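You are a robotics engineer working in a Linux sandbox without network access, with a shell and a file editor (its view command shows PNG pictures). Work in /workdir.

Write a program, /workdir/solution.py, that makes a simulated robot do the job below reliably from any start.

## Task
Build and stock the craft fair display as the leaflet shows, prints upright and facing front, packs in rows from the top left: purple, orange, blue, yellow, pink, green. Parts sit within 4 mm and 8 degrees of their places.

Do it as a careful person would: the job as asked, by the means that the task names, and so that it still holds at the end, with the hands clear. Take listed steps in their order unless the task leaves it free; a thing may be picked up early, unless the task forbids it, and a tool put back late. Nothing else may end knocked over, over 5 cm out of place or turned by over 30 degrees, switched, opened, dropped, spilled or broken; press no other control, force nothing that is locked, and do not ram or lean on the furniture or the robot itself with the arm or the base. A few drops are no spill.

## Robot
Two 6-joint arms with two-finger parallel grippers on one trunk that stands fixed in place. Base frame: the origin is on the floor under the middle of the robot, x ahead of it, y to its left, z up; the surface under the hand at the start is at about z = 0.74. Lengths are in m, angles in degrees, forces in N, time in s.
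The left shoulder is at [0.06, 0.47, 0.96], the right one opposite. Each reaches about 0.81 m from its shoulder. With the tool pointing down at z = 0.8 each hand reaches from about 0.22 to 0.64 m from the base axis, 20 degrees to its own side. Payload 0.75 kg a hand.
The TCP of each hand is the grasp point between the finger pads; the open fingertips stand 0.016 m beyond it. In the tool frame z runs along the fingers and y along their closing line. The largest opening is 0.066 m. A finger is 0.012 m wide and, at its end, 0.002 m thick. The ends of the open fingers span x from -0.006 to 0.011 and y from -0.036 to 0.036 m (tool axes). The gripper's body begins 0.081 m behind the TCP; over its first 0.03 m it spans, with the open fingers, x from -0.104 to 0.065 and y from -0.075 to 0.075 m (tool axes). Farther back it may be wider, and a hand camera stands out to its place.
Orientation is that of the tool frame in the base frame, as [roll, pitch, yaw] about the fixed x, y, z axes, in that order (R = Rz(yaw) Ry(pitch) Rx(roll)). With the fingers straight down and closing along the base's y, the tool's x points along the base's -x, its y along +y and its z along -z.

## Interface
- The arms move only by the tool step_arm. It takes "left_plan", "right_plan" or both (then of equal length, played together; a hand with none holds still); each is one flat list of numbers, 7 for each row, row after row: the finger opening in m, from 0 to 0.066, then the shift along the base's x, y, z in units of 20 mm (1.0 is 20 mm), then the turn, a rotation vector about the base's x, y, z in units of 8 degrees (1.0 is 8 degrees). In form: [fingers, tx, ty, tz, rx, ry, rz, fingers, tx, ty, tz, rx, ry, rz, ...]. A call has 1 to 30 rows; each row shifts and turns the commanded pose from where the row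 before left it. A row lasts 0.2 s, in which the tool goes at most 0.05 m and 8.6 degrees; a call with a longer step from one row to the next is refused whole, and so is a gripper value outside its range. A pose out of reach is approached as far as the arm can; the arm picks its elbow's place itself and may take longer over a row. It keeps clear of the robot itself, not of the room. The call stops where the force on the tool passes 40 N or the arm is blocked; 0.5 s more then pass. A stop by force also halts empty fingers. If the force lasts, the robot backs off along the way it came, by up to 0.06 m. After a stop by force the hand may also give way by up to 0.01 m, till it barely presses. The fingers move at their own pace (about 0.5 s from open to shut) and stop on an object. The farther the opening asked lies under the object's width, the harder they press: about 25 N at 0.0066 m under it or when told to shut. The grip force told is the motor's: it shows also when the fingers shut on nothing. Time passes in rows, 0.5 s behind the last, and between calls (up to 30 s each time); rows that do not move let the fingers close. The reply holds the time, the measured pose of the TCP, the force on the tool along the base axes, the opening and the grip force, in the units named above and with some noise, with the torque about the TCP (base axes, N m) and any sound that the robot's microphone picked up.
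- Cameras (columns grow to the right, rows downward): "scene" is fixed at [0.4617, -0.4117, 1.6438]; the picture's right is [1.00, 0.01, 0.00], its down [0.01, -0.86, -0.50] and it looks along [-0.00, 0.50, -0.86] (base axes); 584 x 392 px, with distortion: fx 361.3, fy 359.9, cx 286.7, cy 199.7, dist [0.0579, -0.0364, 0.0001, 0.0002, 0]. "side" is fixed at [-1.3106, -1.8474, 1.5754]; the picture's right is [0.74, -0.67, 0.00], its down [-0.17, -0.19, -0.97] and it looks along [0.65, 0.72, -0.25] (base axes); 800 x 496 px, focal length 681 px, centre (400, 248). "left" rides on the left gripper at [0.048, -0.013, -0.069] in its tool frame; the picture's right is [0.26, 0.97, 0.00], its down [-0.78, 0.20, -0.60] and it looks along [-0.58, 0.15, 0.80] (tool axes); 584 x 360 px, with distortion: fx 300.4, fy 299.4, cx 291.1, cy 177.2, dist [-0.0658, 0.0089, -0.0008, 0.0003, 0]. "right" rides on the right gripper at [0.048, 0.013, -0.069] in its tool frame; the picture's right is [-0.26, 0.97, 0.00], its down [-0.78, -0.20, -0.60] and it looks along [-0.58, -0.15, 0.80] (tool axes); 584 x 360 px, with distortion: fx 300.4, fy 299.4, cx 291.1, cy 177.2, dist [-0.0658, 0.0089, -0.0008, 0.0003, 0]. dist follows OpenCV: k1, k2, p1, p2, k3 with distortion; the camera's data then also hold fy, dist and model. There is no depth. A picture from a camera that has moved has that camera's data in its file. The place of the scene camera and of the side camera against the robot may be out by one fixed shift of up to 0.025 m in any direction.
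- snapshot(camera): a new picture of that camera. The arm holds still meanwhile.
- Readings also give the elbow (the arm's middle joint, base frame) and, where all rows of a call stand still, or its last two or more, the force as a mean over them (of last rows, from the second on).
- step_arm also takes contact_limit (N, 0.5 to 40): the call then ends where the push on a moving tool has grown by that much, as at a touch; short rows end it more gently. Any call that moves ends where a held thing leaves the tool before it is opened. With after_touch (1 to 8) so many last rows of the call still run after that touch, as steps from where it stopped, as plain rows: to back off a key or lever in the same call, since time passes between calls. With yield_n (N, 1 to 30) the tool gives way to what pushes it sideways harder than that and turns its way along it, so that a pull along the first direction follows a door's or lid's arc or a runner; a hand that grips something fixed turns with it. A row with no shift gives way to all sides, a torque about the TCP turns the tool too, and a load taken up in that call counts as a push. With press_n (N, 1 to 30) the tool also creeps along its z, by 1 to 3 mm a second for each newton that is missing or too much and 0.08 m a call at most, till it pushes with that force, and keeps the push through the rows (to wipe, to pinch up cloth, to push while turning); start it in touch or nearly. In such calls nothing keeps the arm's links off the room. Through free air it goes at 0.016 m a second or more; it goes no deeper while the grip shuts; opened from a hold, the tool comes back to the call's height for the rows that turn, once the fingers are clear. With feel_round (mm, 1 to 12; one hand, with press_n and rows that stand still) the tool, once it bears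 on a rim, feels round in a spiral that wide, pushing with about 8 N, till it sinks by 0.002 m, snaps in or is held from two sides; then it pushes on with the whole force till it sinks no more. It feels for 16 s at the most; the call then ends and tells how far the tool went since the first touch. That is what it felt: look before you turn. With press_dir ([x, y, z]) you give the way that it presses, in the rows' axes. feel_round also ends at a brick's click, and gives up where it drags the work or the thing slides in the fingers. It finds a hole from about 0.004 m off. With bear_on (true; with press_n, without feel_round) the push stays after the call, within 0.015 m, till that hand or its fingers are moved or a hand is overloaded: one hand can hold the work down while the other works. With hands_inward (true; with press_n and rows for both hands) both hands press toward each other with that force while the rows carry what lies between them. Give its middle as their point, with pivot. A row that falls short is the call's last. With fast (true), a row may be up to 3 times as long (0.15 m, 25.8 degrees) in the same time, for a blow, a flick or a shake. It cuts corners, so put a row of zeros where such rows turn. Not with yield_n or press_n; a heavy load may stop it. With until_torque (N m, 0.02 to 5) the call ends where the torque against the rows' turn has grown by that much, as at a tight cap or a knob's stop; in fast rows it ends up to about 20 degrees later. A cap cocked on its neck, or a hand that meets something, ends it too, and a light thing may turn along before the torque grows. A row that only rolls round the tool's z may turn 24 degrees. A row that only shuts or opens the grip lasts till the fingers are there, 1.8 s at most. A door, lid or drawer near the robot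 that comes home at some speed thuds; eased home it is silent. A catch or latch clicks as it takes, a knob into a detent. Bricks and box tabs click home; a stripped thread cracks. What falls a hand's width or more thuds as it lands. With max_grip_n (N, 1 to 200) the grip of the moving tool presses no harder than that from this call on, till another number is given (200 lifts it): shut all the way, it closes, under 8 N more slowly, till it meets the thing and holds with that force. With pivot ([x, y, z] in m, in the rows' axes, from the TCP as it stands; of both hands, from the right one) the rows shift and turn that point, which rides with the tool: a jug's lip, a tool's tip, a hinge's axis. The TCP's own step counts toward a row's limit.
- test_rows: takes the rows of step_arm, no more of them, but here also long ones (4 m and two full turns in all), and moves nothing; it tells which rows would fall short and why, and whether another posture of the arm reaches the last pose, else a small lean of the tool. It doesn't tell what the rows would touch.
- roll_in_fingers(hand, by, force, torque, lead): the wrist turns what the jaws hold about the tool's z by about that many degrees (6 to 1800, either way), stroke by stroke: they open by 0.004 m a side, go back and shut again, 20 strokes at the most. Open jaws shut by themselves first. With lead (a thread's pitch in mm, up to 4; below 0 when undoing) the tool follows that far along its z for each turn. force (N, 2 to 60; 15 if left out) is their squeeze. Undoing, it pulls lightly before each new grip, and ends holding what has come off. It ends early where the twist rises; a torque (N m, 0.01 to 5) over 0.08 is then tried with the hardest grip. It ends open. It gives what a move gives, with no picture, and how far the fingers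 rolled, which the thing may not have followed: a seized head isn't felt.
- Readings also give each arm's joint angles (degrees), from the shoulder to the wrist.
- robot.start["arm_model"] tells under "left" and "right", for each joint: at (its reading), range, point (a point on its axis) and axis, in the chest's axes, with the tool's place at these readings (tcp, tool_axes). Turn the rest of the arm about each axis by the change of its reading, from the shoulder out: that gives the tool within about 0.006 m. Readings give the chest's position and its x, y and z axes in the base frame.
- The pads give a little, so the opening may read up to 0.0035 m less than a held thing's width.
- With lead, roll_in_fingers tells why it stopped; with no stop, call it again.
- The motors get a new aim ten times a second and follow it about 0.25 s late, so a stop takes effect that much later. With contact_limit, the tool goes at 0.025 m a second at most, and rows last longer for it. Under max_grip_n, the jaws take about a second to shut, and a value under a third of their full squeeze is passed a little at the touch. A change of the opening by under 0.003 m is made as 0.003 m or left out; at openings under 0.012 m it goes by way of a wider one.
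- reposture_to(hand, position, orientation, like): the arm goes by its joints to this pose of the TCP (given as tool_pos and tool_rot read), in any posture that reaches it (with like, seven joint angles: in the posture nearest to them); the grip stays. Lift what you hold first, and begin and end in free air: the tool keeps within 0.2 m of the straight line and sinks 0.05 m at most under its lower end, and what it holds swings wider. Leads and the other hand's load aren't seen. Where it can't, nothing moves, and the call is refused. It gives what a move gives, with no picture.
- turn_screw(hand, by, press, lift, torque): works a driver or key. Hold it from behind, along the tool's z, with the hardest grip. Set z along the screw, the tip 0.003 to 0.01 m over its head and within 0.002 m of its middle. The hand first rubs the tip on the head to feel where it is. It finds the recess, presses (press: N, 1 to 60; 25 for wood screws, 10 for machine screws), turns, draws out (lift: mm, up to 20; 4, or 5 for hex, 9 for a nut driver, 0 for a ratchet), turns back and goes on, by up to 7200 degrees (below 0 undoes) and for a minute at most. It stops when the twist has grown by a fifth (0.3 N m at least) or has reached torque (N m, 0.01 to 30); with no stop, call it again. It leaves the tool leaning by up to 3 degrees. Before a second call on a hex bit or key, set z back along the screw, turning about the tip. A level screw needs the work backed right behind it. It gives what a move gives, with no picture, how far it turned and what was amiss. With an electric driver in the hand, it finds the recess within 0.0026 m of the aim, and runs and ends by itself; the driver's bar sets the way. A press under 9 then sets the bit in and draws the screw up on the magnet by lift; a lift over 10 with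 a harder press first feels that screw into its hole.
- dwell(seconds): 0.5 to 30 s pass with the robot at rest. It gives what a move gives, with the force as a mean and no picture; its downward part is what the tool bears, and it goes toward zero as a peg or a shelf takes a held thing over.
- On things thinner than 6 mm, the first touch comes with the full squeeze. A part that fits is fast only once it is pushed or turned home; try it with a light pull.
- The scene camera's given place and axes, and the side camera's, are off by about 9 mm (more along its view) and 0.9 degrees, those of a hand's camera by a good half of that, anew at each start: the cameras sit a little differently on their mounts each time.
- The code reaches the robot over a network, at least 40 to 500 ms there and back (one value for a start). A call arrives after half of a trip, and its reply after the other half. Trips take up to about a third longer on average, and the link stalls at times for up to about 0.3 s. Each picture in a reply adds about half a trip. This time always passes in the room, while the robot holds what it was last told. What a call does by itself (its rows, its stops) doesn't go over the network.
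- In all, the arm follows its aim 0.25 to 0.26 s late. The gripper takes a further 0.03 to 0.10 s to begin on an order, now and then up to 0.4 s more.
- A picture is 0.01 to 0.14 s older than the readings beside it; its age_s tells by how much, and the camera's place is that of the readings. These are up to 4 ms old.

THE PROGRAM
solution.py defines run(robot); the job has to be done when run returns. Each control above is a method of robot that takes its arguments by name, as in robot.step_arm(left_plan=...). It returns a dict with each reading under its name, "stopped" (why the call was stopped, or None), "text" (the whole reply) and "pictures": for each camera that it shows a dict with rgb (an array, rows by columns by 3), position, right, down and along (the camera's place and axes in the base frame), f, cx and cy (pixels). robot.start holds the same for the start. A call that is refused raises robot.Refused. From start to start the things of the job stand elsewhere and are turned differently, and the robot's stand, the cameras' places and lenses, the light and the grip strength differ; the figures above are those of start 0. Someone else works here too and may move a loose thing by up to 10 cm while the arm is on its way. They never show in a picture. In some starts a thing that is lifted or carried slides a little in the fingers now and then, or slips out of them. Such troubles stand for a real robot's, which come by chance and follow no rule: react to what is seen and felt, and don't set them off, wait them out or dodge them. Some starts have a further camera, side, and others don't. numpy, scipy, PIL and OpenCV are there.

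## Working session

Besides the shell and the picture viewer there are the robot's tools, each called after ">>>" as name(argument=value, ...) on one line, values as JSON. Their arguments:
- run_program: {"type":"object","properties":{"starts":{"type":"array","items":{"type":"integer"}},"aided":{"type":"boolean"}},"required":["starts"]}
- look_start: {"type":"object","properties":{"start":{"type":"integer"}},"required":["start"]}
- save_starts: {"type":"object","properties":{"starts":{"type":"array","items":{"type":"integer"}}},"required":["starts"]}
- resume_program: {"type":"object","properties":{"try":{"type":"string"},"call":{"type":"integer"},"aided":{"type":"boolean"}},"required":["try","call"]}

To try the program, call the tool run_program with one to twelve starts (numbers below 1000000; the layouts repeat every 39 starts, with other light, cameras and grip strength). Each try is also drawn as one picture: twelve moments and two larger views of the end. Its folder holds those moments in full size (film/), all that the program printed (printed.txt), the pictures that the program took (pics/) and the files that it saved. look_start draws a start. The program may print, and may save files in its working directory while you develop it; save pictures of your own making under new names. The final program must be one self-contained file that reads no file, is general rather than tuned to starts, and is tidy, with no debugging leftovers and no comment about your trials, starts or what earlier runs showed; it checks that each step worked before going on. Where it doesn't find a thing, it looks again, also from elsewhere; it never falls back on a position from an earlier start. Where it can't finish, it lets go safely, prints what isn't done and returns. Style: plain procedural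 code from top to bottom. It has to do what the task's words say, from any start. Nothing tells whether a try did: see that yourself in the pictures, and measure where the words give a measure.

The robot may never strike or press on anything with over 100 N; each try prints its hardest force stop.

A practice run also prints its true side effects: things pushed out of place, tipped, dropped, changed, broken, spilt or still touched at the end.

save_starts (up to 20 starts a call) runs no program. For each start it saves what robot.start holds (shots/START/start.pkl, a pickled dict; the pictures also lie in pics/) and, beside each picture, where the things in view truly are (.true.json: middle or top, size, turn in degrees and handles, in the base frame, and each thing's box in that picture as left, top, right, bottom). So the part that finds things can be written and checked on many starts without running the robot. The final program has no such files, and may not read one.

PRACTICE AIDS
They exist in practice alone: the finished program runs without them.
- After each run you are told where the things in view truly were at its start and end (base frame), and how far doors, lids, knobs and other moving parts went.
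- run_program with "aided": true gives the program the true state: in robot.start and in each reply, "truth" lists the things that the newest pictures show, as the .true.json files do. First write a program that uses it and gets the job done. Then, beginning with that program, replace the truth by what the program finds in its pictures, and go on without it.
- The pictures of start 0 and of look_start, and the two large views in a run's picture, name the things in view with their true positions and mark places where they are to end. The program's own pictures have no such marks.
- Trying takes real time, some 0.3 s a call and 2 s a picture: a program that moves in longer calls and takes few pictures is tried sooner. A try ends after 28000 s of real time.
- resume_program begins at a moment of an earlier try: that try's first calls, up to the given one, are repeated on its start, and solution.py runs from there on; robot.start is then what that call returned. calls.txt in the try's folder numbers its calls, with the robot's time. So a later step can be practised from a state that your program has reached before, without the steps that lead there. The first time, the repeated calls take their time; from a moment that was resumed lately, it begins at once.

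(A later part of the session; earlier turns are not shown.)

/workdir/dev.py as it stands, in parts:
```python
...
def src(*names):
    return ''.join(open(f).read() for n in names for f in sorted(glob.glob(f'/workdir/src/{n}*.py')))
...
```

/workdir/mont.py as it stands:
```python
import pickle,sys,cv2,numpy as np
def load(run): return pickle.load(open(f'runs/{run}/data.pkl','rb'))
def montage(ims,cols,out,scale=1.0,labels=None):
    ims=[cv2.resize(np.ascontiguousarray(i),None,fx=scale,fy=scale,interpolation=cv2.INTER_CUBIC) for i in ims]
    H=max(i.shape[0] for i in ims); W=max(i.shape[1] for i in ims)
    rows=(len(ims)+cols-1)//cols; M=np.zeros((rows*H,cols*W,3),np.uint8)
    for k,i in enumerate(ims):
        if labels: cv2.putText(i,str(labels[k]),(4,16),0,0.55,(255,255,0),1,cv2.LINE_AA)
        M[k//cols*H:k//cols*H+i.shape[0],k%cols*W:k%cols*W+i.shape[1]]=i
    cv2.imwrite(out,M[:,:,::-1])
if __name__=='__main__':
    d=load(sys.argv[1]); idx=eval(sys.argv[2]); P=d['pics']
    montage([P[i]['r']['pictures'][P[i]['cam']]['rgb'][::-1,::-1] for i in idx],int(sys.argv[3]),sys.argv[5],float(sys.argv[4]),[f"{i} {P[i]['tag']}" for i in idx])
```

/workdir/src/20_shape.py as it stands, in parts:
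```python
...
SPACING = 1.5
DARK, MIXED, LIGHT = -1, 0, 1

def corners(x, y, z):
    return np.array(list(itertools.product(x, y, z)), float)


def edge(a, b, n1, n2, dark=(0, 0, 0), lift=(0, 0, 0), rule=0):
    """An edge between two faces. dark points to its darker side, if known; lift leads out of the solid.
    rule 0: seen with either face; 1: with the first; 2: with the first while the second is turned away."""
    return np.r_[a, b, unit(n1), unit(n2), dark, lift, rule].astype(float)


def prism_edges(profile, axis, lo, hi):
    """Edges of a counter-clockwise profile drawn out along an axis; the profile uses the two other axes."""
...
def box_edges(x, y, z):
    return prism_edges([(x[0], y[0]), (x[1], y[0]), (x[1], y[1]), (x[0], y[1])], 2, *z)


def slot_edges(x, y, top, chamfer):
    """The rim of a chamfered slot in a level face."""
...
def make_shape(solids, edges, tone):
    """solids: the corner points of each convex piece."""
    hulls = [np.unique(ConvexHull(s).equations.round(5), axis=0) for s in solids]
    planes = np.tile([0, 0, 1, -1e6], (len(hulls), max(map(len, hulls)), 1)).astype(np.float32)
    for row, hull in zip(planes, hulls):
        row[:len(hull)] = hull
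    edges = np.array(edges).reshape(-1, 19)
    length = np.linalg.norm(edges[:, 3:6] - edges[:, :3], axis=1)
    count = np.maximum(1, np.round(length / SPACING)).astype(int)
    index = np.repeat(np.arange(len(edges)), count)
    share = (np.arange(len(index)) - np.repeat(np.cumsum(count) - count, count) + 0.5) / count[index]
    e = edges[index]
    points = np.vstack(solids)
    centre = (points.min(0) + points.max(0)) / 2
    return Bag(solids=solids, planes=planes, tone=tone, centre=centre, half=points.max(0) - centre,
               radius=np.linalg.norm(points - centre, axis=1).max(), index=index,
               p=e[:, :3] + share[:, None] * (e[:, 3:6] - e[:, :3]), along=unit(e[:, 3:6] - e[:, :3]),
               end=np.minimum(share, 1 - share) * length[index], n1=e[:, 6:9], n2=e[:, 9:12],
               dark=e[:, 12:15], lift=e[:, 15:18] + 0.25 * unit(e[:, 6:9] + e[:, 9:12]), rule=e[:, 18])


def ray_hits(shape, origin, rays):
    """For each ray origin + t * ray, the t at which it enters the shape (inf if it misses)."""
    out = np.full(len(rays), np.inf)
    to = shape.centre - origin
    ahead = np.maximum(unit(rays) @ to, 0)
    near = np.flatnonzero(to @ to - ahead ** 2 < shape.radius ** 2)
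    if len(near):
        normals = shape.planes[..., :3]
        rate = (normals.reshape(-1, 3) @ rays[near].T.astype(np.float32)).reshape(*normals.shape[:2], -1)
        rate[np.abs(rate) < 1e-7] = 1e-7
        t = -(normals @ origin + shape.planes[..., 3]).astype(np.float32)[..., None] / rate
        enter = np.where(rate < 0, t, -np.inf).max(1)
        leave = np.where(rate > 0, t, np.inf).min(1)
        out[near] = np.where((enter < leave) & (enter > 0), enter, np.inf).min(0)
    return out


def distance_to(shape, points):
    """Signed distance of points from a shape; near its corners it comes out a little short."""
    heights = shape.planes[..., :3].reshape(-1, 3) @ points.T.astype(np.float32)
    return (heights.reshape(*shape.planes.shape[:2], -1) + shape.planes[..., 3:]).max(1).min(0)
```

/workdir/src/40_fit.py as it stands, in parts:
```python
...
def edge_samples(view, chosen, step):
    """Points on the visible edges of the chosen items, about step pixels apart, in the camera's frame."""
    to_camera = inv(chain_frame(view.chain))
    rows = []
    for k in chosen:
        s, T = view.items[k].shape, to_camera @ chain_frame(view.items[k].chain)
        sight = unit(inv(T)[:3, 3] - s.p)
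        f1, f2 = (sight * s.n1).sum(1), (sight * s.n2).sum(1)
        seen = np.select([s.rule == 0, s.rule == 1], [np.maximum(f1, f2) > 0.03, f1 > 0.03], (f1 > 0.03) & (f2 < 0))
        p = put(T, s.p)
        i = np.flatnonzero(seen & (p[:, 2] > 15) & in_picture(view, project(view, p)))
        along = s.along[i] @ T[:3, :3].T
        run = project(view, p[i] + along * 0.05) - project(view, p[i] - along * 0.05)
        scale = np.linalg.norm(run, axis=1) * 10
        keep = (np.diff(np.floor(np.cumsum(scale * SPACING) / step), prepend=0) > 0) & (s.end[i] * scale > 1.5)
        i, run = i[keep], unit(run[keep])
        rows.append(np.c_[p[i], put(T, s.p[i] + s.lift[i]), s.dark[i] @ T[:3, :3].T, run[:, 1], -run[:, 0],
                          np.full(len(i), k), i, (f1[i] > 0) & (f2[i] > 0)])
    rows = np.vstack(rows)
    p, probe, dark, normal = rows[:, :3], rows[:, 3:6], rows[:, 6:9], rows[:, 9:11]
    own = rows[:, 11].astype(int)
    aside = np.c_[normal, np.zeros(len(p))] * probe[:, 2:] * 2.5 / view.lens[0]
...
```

```bash
cd /workdir
cat > src/10_geo.py <<'E'
import itertools
from functools import lru_cache
from types import SimpleNamespace as Bag

import cv2
import numpy as np
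from scipy.linalg import block_diag
from scipy.spatial import ConvexHull
from scipy.spatial.transform import Rotation


# ---------------------------------------------------------------- rigid motions (mm, 4x4)

X, Y, Z = np.eye(3)


def length(v):
    return np.linalg.norm(v, axis=-1)


def unit(v):
    v = np.asarray(v, float)
    return v / (length(v)[..., None] + 1e-12)


def turn(axis, degrees):
    return Rotation.from_rotvec(np.multiply.outer(degrees, axis), degrees=True).as_matrix()


def frame(p=(0, 0, 0), R=np.eye(3)):
    T = np.tile(np.eye(4), np.broadcast_shapes(np.shape(p)[:-1], np.shape(R)[:-2]) + (1, 1))
    T[..., :3, 3], T[..., :3, :3] = p, R
    return T


def inv(T):
    R = np.swapaxes(T[..., :3, :3], -1, -2)
    return frame(-(R @ T[..., :3, 3:])[..., 0], R)


def put(T, points):
    """Points carried by a frame, or by each of several frames."""
    origin = T[..., :3, 3] if np.ndim(points) == 1 or T.ndim == 2 else T[..., None, :3, 3]
    return np.asarray(points, float) @ np.swapaxes(T[..., :3, :3], -1, -2) + origin


def from_six(v):
    """A shift in mm and a rotation vector in degrees, as a frame."""
    v = np.asarray(v, float)
    return frame(v[..., :3], Rotation.from_rotvec(v[..., 3:], degrees=True).as_matrix())


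def to_six(T):
    return np.concatenate([T[..., :3, 3], Rotation.from_matrix(T[..., :3, :3]).as_rotvec(degrees=True)], -1)


def raised(T, height):
    return frame(Z * height) @ T


def drawn_back(T, distance):
    return T @ frame(-Z * distance)


def gap(A, B):
    """Distance and angle between two frames."""
    v = to_six(inv(A) @ B)
    return length(v[..., :3]), length(v[..., 3:])


def carry_over(T):
    """The matrix that gives a small motion of a frame as the motion of the frame T that rides on it."""
    R = T[:3, :3].T
    return np.block([[R, np.radians(R @ np.cross(np.eye(3), T[:3, 3]).T)], [0 * R, R]])

E
python - <<'E'
s=open('/workdir/src/20_shape.py').read()
s=s.replace('''    rule 0: seen with either face; 1: with the first; 2: with the first while the second is turned away."""''',
'''    rule 0: seen with either face; 1: with the first; 2: with the first while the second is turned away;
    3: with just one of them, as the outline of a round thing is."""''')
s=s.replace('''def corners(x, y, z):''','''def around(middle, half):
    return middle - half, middle + half


def corners(x, y, z):''')
s=s.replace('''    length = np.linalg.norm(edges[:, 3:6] - edges[:, :3], axis=1)
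    count = np.maximum(1, np.round(length / SPACING)).astype(int)''','''    size = length(edges[:, 3:6] - edges[:, :3])
    count = np.maximum(1, np.round(size / SPACING)).astype(int)''')
s=s.replace('''radius=np.linalg.norm(points - centre, axis=1).max(), index=index,''','''radius=length(points - centre).max(),''')
s=s.replace('''end=np.minimum(share, 1 - share) * length[index], n1=e[:, 6:9], n2=e[:, 9:12],''','''end=np.minimum(share, 1 - share) * size[index], n1=e[:, 6:9], n2=e[:, 9:12],''')
s=s.replace('''def ray_hits(''','''def block(x, y, z, tone, more=()):
    return make_shape([corners(x, y, z)], box_edges(x, y, z) + list(more), tone)


def ray_hits(''')
s=s[:s.index('def distance_to')]+'''def distance_to(shape, points):
    """Signed distance of points from a shape; near its corners it comes out a little short."""
    heights = shape.planes[..., :3].reshape(-1, 3) @ points.reshape(-1, 3).T.astype(np.float32)
    heights = heights.reshape(*shape.planes.shape[:2], -1) + shape.planes[..., 3:]
    return heights.max(1).min(0).reshape(points.shape[:-1])


def box_distance(shape, points):
    return length(np.maximum(np.abs(points - shape.centre) - shape.half, 0))


def skin(solids, spacing):
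    """Points all over the solids, those on corners and edges preferred."""
    rims, faces = [], []
    for solid in solids:
        for triangle in solid[ConvexHull(solid).simplices]:
            n = int(1.5 * length(triangle - np.roll(triangle, 1, 0)).max() / spacing) + 1
            i, j = np.triu_indices(n + 1)
            weights = np.c_[i, j - i, n - j] / n
            rims.append(weights[weights.min(1) == 0] @ triangle)
            faces.append(weights @ triangle)
    points = np.vstack(list(solids) + rims + faces)
    first = np.unique(np.round(points / spacing), axis=0, return_index=True)[1]
    return points[np.union1d(first, np.arange(sum(map(len, solids))))]


def make_cloud(points):
    """Points in small bundles, so that most of them need not be looked at singly."""
    groups = [points]
    while len(groups[0]) > 24:
        groups = [half for g in groups for half in np.array_split(g[np.argsort(g[:, np.ptp(g, axis=0).argmax()])], 2)]
    bundles = np.array([np.resize(g, (max(map(len, groups)), 3)) for g in groups])
    centres, centre = (bundles.min(1) + bundles.max(1)) / 2, (points.min(0) + points.max(0)) / 2
    return Bag(bundles=bundles, centres=centres, radii=length(bundles - centres[:, None]).max(1),
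               centre=centre, radius=length(points - centre).max())


def close_in(room, cloud, frames, obstacles):
    """Lower room to the distance from the obstacles of the cloud, set at each of the frames."""
    middles = put(frames, cloud.centre)
    for shape, T in obstacles:
        to_shape = inv(T)
        rows = np.flatnonzero((box_distance(shape, put(to_shape, middles)) - cloud.radius < room) & (room > 0))
        if not len(rows):
            continue
        F = to_shape @ frames[rows]
        centres = put(F, cloud.centres)
        i, k = np.nonzero(box_distance(shape, centres) - cloud.radii < room[rows, None])
        if not len(i):
            continue
        rough = distance_to(shape, centres[i, k])
        np.minimum.at(room, rows[i], rough + cloud.radii[k])
        near = (rough - cloud.radii[k] < room[rows[i]]) & (room[rows[i]] > 0)
        if near.any():
            i, k = i[near], k[near]
            np.minimum.at(room, rows[i], distance_to(shape, put(F[i], cloud.bundles[k])).min(1))

'''
open('/workdir/src/20_shape.py','w').write(s)
s=open('/workdir/src/40_fit.py').read()
s=s.replace('''        seen = np.select([s.rule == 0, s.rule == 1], [np.maximum(f1, f2) > 0.03, f1 > 0.03], (f1 > 0.03) & (f2 < 0))''',
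'''        seen = np.choose(s.rule.astype(int),
                         [np.maximum(f1, f2) > 0.03, f1 > 0.03, (f1 > 0.03) & (f2 < 0), f1 * f2 < 0])''')
s=s.replace('np.linalg.norm(run, axis=1)','length(run)')
open('/workdir/src/40_fit.py','w').write(s)
E
cat > src/30_kit.py <<'E'

# ---------------------------------------------------------------- the hand and the arm's links, as shapes

PAD = np.array([3.8, 0, 9.0])
WIDE_OPEN = 66


@lru_cache(None)
def finger_shape(side):
    """A finger at zero opening, in the tool's frame."""
    mirror = np.array([1, side, 1])
    a, b, c, d = np.array([(-1.24, .14, 16.2), (8.79, .14, 16.2), (8.79, 1.85, 16.2), (-1.24, 1.85, 16.2)]) * mirror
    e, f, g, h = np.array([(-19.6, 5.1, -36), (18.96, 5.1, -36), (19.26, 24.3, -36), (-17, 24.3, -36)]) * mirror
    inner, outer, near, far = np.array([(0, -1, -.08), (0, 1, .33), (1, 0, .25), (-1, 0, .33)]) * mirror
    solids = [np.array([a, b, c, d, e, f, g, h]),
              np.vstack([[e, f, g, h], corners((-23, 27), (6, 27), (-48, -59)) * mirror]),
              corners((-19, 18), (7, 27), (-59, -75)) * mirror]
    edges = [edge(a, b, inner, Z), edge(a, e, inner, far), edge(c, g, near, outer), edge(b, f, inner, near)]
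    return make_shape(solids, edges, DARK)


@lru_cache(None)
def palm_shape(side):
    wrist = [(x, y, z) for x, y in turn(Z, np.arange(8) * 45.0)[:, :2, 0] * 40 for z in (-138, -225)]
    mount = [(x, y, z) for y in (-24, 24) for x, z in [(-100, -99), (-62, -112), (-72, -138), (-112, -120)]]
    return make_shape([corners((-18, 20), (-74, 74), (-73, -102)), corners((-40, 20), (-17, 17), (-96, -140)),
                       corners((18, 66), (2 * side, 25 * side), (-68, -93)), np.array(mount),
                       corners((-75, -30), (-16, 16), (-114, -140)), np.array(wrist)], [], DARK)


@lru_cache(None)
def palm_skin(side):
    return skin(palm_shape(side).solids, 9)


@lru_cache(None)
def hand_shape(side, opening):
    solids = [s + Y * k * opening / 2 for k in (-1, 1) for s in finger_shape(k).solids]
    shape = make_shape(solids + palm_shape(side).solids, [], DARK)
    shape.cloud = make_cloud(np.vstack([skin(solids, 5), palm_skin(side)]))
    return shape


@lru_cache(None)
def link_shapes():
    upper = make_shape([corners((-30, 30), (-40, 40), (0, 320)), corners((-30, 90), (-40, 40), (265, 335))], [], DARK)
    fore = make_shape([corners((-32, 32), (-36, 36), (-30, 325))], [], DARK)
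    for shape in (upper, fore):
        shape.cloud = make_cloud(skin(shape.solids, 22))
    return upper, fore


# ---------------------------------------------------------------- the kit
# The board's frame lies on the mat under the middle of the base: x to the back, y to the left, z up.
# A part's frame lies at the middle of its lower end, with the board's axes when the part is in its place.

STEPS = [(-48, 26), (-10, 50), (28, 74)]
SIDE_SLOTS = [85, -85]
SIGN_SLOT, TAG_SLOT, POCKET = (60, 0, 140), (-48, 141, 2), (-42.5, -142.2, 2)
RACKS = [(15, -205, 3), (15, -253, 3)]
SIGN_HOLDER, TAG_HOLDER = (85, 310, 2), (-130, 130, 2)
PACK_HOLDERS = [(x, y, 2) for x in (-115, -20, 75) for y in (-315, -393)]
SHELF_HEIGHT, NOTCH_DEPTH, PACK_DEPTH = 22, 5, 12
PACK_HUES = {'purple': 272, 'orange': 22, 'blue': 208, 'yellow': 48, 'pink': 335, 'green': 140}


def fixture_shapes():
    """What stands fast on the table, by name."""
    slots = [e for y in SIDE_SLOTS for e in slot_edges((-45.5, 45.5), around(y, 3.5), 14, 1.5)]
    slots += slot_edges(around(TAG_SLOT[0], 2), around(TAG_SLOT[1], 23.5), 14, 1.5)
    slots += slot_edges(around(POCKET[0], 18.2), around(POCKET[1], 18.2), 14, 1.5)
    mat = [(-190, 130), (-435, 435), (-8, -0.4)]
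    shapes = {'table': make_shape([corners((-220, 600), (-560, 560), (-40, -8))], [], LIGHT),
              'mat': make_shape([corners(*mat)], [e for e in box_edges(*mat) if min(e[2], e[5]) > -4], DARK),
              'base': block((-76, 76), (-170, 170), (0, 14), LIGHT, slots)}
    holders = [(p, 72, 14, 13.8) for p in RACKS] + [(p, 11, 37, 13.8) for p in PACK_HOLDERS]
    holders += [(SIGN_HOLDER, 11, 117, 15.7), (TAG_HOLDER, 10.5, 29.5, 13.8)]
    for k, (p, x, y, top) in enumerate(holders):
        shapes[f'holder {k}'] = block(around(p[0], x), around(p[1], y), (0, top), LIGHT)
    return shapes


def side_shape():
    outline = [(-70, 11), (-45, 11), (-45, 0), (45, 0), (45, 11), (71, 11), (71, 161), (64.5, 161), (62.5, 159),
               (62.5, 137), (57.5, 137), (57.5, 159), (55.5, 161), (49.2, 161)]
    pieces = [[(-45, 0), (45, 0), (45, 11), (-45, 11)], [(-70, 11), (71, 11), (71, 23), (-70, 23)],
              [(38.6, 71), (71, 71), (71, 137), (45.9, 137), (38.6, 85)],
              [(45.9, 137), (57.5, 137), (57.5, 161), (49.2, 161)], [(62.5, 137), (71, 137), (71, 161), (62.5, 161)]]
    for k, (x, z) in reversed(list(enumerate(STEPS))):
        z, front = z - 3, x - 24 if k else -70
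        lip = [(x - 10.6, z), (x - 10.6, z + 8), (x - 12.6, z + 10), (front, z + 10)]
        outline += [(x + 10.6, z + 14), (x + 10.6, z)] + lip
        pieces.append(lip + [(front - 1.7 * (k > 0), z)])
        if k:
            pieces.append([(x - 27.4, z - 24), (71, z - 24), (71, z), (x - 25.7, z), (x - 27.4, z - 10)])
    solids = [np.array([(x, y, z) for x, z in piece for y in (-3, 3)], float) for piece in pieces]
    return make_shape(solids, prism_edges(outline, 1, -3, 3), LIGHT)


def shelf_shape():
    notch = [(-5.6, 0), (-3.8, 1.8), (-3.8, NOTCH_DEPTH), (3.8, NOTCH_DEPTH), (3.8, 1.8), (5.6, 0)]
    outline = [(-110, 0)] + [(c + y, z) for c in (-85, 85) for y, z in notch]
    outline += [(110, 0), (110, SHELF_HEIGHT), (-110, SHELF_HEIGHT)]
    slots = [e for y in (-40, 40) for e in slot_edges((-2.8, 2.8), around(y, 31), SHELF_HEIGHT, 1.5)]
    solids = [corners((-10, 10), (-110, 110), (NOTCH_DEPTH, SHELF_HEIGHT))]
    solids += [corners((-10, 10), y, (0, NOTCH_DEPTH)) for y in [(-110, -88.8), (-81.2, 81.2), (88.8, 110)]]
    return make_shape(solids, prism_edges(outline, 0, -10, 10) + slots, LIGHT)


def spray_shape():
    """A square bottle with round corners, a collar, a cap, and a ring on its +x side."""
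    def ring_of(radius, count=24):
        return turn(Z, (np.arange(count) + 0.5) * 360 / count)[:, :, 0] * radius

    def tube(ring, low, high, ends):
        normals = unit(np.cross(np.roll(ring, -1, 0) - ring, Z))
        out = [edge(p + low * Z, p + high * Z, n, m, rule=3) for p, n, m in zip(ring, normals, np.roll(normals, 1, 0))]
        for z, face in ends:
            out += [edge(a + z * Z, b + z * Z, n, face) for a, b, n in zip(ring, np.roll(ring, -1, 0), normals)]
        return out

    def solid(*levels):
        return np.vstack([ring + z * Z for ring, z in levels])

    body = ring_of(7) + 10 * np.sign(ring_of(1))
    hull, collar, cap = ring_of(7.4, 8) + 10 * np.sign(ring_of(1, 8)), ring_of(12.3, 12), ring_of(10.8, 12)
    edges = tube(body, 2, 57, [(0, -Z)]) + tube(ring_of(12), 66, 80, [(65.5, -Z)])
    edges += tube(ring_of(10.5), 81, 101, [(102, Z)]) + box_edges((12, 18), (-1.5, 1.5), (69, 75))
    loop = np.array([22, 0, 78]) + ring_of(10, 12)[:, [0, 2, 1]]
    edges += [edge(a, b, Y, -Y) for a, b in zip(loop, np.roll(loop, -1, 0))]
    solids = [solid((hull, 0), (hull, 58), (collar, 65)), solid((collar, 65), (collar, 80)), solid((cap, 80), (cap, 102))]
    shape = make_shape(solids, edges, MIXED)
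    shape.bulk = make_shape(solids + [corners((11, 32.5), (-1.5, 1.5), (67, 89))], [], MIXED)
    return shape


def grid(x, y, z):
    return corners(*(np.atleast_1d(v) for v in (x, y, z)))


def make_kind(shape, pinches, seat, depth, turns=(0,)):
    """pinches: for each way of taking it, the closing axis, the width, the points and a surcharge.
    seat: the points that meet the mouth of its slot; depth: how far they go in; turns: equal ways round."""
    bulk = getattr(shape, 'bulk', shape)
    frames, widths, costs = [], [], []
    for axis, width, points, surcharge in pinches:
        reference = Z if abs(axis[2]) < 0.5 else X
        ways = turn(axis, np.arange(0, 360, 15.0)) @ reference
        for y in (axis, -axis):
            R = np.stack([np.cross(y, ways), np.broadcast_to(y, ways.shape), ways], -1)
            frames.append((frame(points[:, None], R) @ frame(-PAD)).reshape(-1, 4, 4))
            widths += [width] * len(frames[-1])
            costs += [surcharge] * len(frames[-1])
    frames, widths = np.concatenate(frames), np.array(widths)
    room = np.full(len(frames), 8.0)
    for side, back in itertools.product((-1, 1), (0, 20)):
        close_in(room, make_cloud(palm_skin(side)), drawn_back(frames, back), [(bulk, np.eye(4))])
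    for width, back in itertools.product(np.unique(widths), (0, 12, 24)):
        spare = np.where(widths == width, 2.0, -1)
        close_in(spare, hand_shape(1, opening_for(width)).cloud, drawn_back(frames, back), [(bulk, np.eye(4))])
        room[(widths == width) & (spare < 2)] = 0
    keep = room >= 8
    return Bag(shape=shape, bulk=bulk, cloud=make_cloud(skin(bulk.solids, 6)), seat=np.array(seat, float),
               depth=depth, turns=turns, grips=Bag(T=frames[keep], width=widths[keep], cost=np.array(costs)[keep]))


def opening_for(width):
    return int(min(width + 12, WIDE_OPEN))


def part_kinds():
    def band(half, y, z, dark):
        return [edge((-half, -y, z), (-half, y, z), -X, -X, dark=dark)]

    side = side_shape()
    faces = grid(np.arange(-62, 70, 12.0), 0, np.r_[19, 30:160:12.0])
    faces = faces[(distance_to(side, faces[:, None] + turn(Y, np.arange(8) * 45.0) @ X * 6.5) < 1e-3).all(1)]
    round_grips = [(axis, 21, grid(0, 0, 93), 2) for axis in turn(Z, np.arange(0, 180, 15.0)) @ X]
    return {
        'side': make_kind(side, [(Y, 6, faces, 0)], [(-45, 0, 0), (45, 0, 0)], 11),
        'shelf': make_kind(shelf_shape(), [(X, 20, grid(0, np.r_[-100, -75:76:12.5, 100], (11, 15)), 0),
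                                           (Z, 22, grid((-3, 3), (-100, -75, 0, 75, 100), 11), 1)],
                           [(0, -85, 0), (0, 85, 0)], 5, (0, 180)),
        'sign': make_kind(block((-2, 2), (-110, 110), (0, 64), DARK),
                          [(X, 4, grid(0, np.arange(-100, 101, 12.5), (10, 40, 54)), 0)],
                          [(0, -85, 0), (0, 85, 0)], 24),
        'pack': make_kind(block((-2, 2), (-29.8, 29.8), (0, 62), MIXED, band(2, 29.8, 48, Z)),
                          [(X, 4, grid(0, (-21, -10, 0, 10, 21), (9, 30, 42, 53)), 0),
                           (Y, 60, grid(0, 0, (22, 30, 38, 46, 54)), 1)], [(0, -30, 0), (0, 30, 0)], PACK_DEPTH),
        'tag': make_kind(block((-1.5, 1.5), (-22.5, 22.5), (0, 60), LIGHT, band(1.5, 22.5, 53.6, Z)),
                         [(X, 3, grid(0, (-13, 0, 13), (9, 30, 40, 51)), 0),
                          (Y, 45, grid(0, 0, (30, 40, 50)), 3)], [(0, -22, 0), (0, 22, 0)], 12),
        'spray': make_kind(spray_shape(), [(axis, 34, grid(0, 0, (14, 26, 38, 50)), 0) for axis in (X, Y)] + round_grips,
                           corners((-14, 14), (-14, 14), (0,)), 12),
    }

E
cat > t1.py <<'E'
exec(open('dev.py').read()); exec(src('10','20','30'))
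t=time.time(); K=part_kinds(); print(time.time()-t,{k:(len(v.grips.T),v.cloud.bundles.shape,v.shape.planes.shape) for k,v in K.items()}); print(hand_shape(1,16).cloud.bundles.shape,hand_shape(1,16).planes.shape)
A=from_six([10,20,30,40,50,60]); d=np.array([.01,.02,.03,.01,-.02,.03]); print(to_six(inv(A)@from_six(d)@A)*100,carry_over(A)@d*100)
E
python t1.py
```

```text
0.8184058666229248 {'side': (922, (32, 22, 3), (10, 7, 4)), 'shelf': (1232, (32, 23, 3), (4, 6, 4)), 'sign': (1288, (32, 14, 3), (1, 6, 4)), 'pack': (1184, (8, 16, 3), (1, 6, 4)), 'tag': (720, (8, 13, 3), (1, 6, 4)), 'spray': (552, (32, 15, 3), (3, 26, 4))}
(128, 15, 3) (12, 13, 4)
[ 0.61  4.25  0.69 -2.44  1.35  2.5 ] [ 0.61  4.25  0.69 -2.44  1.35  2.5 ]
```

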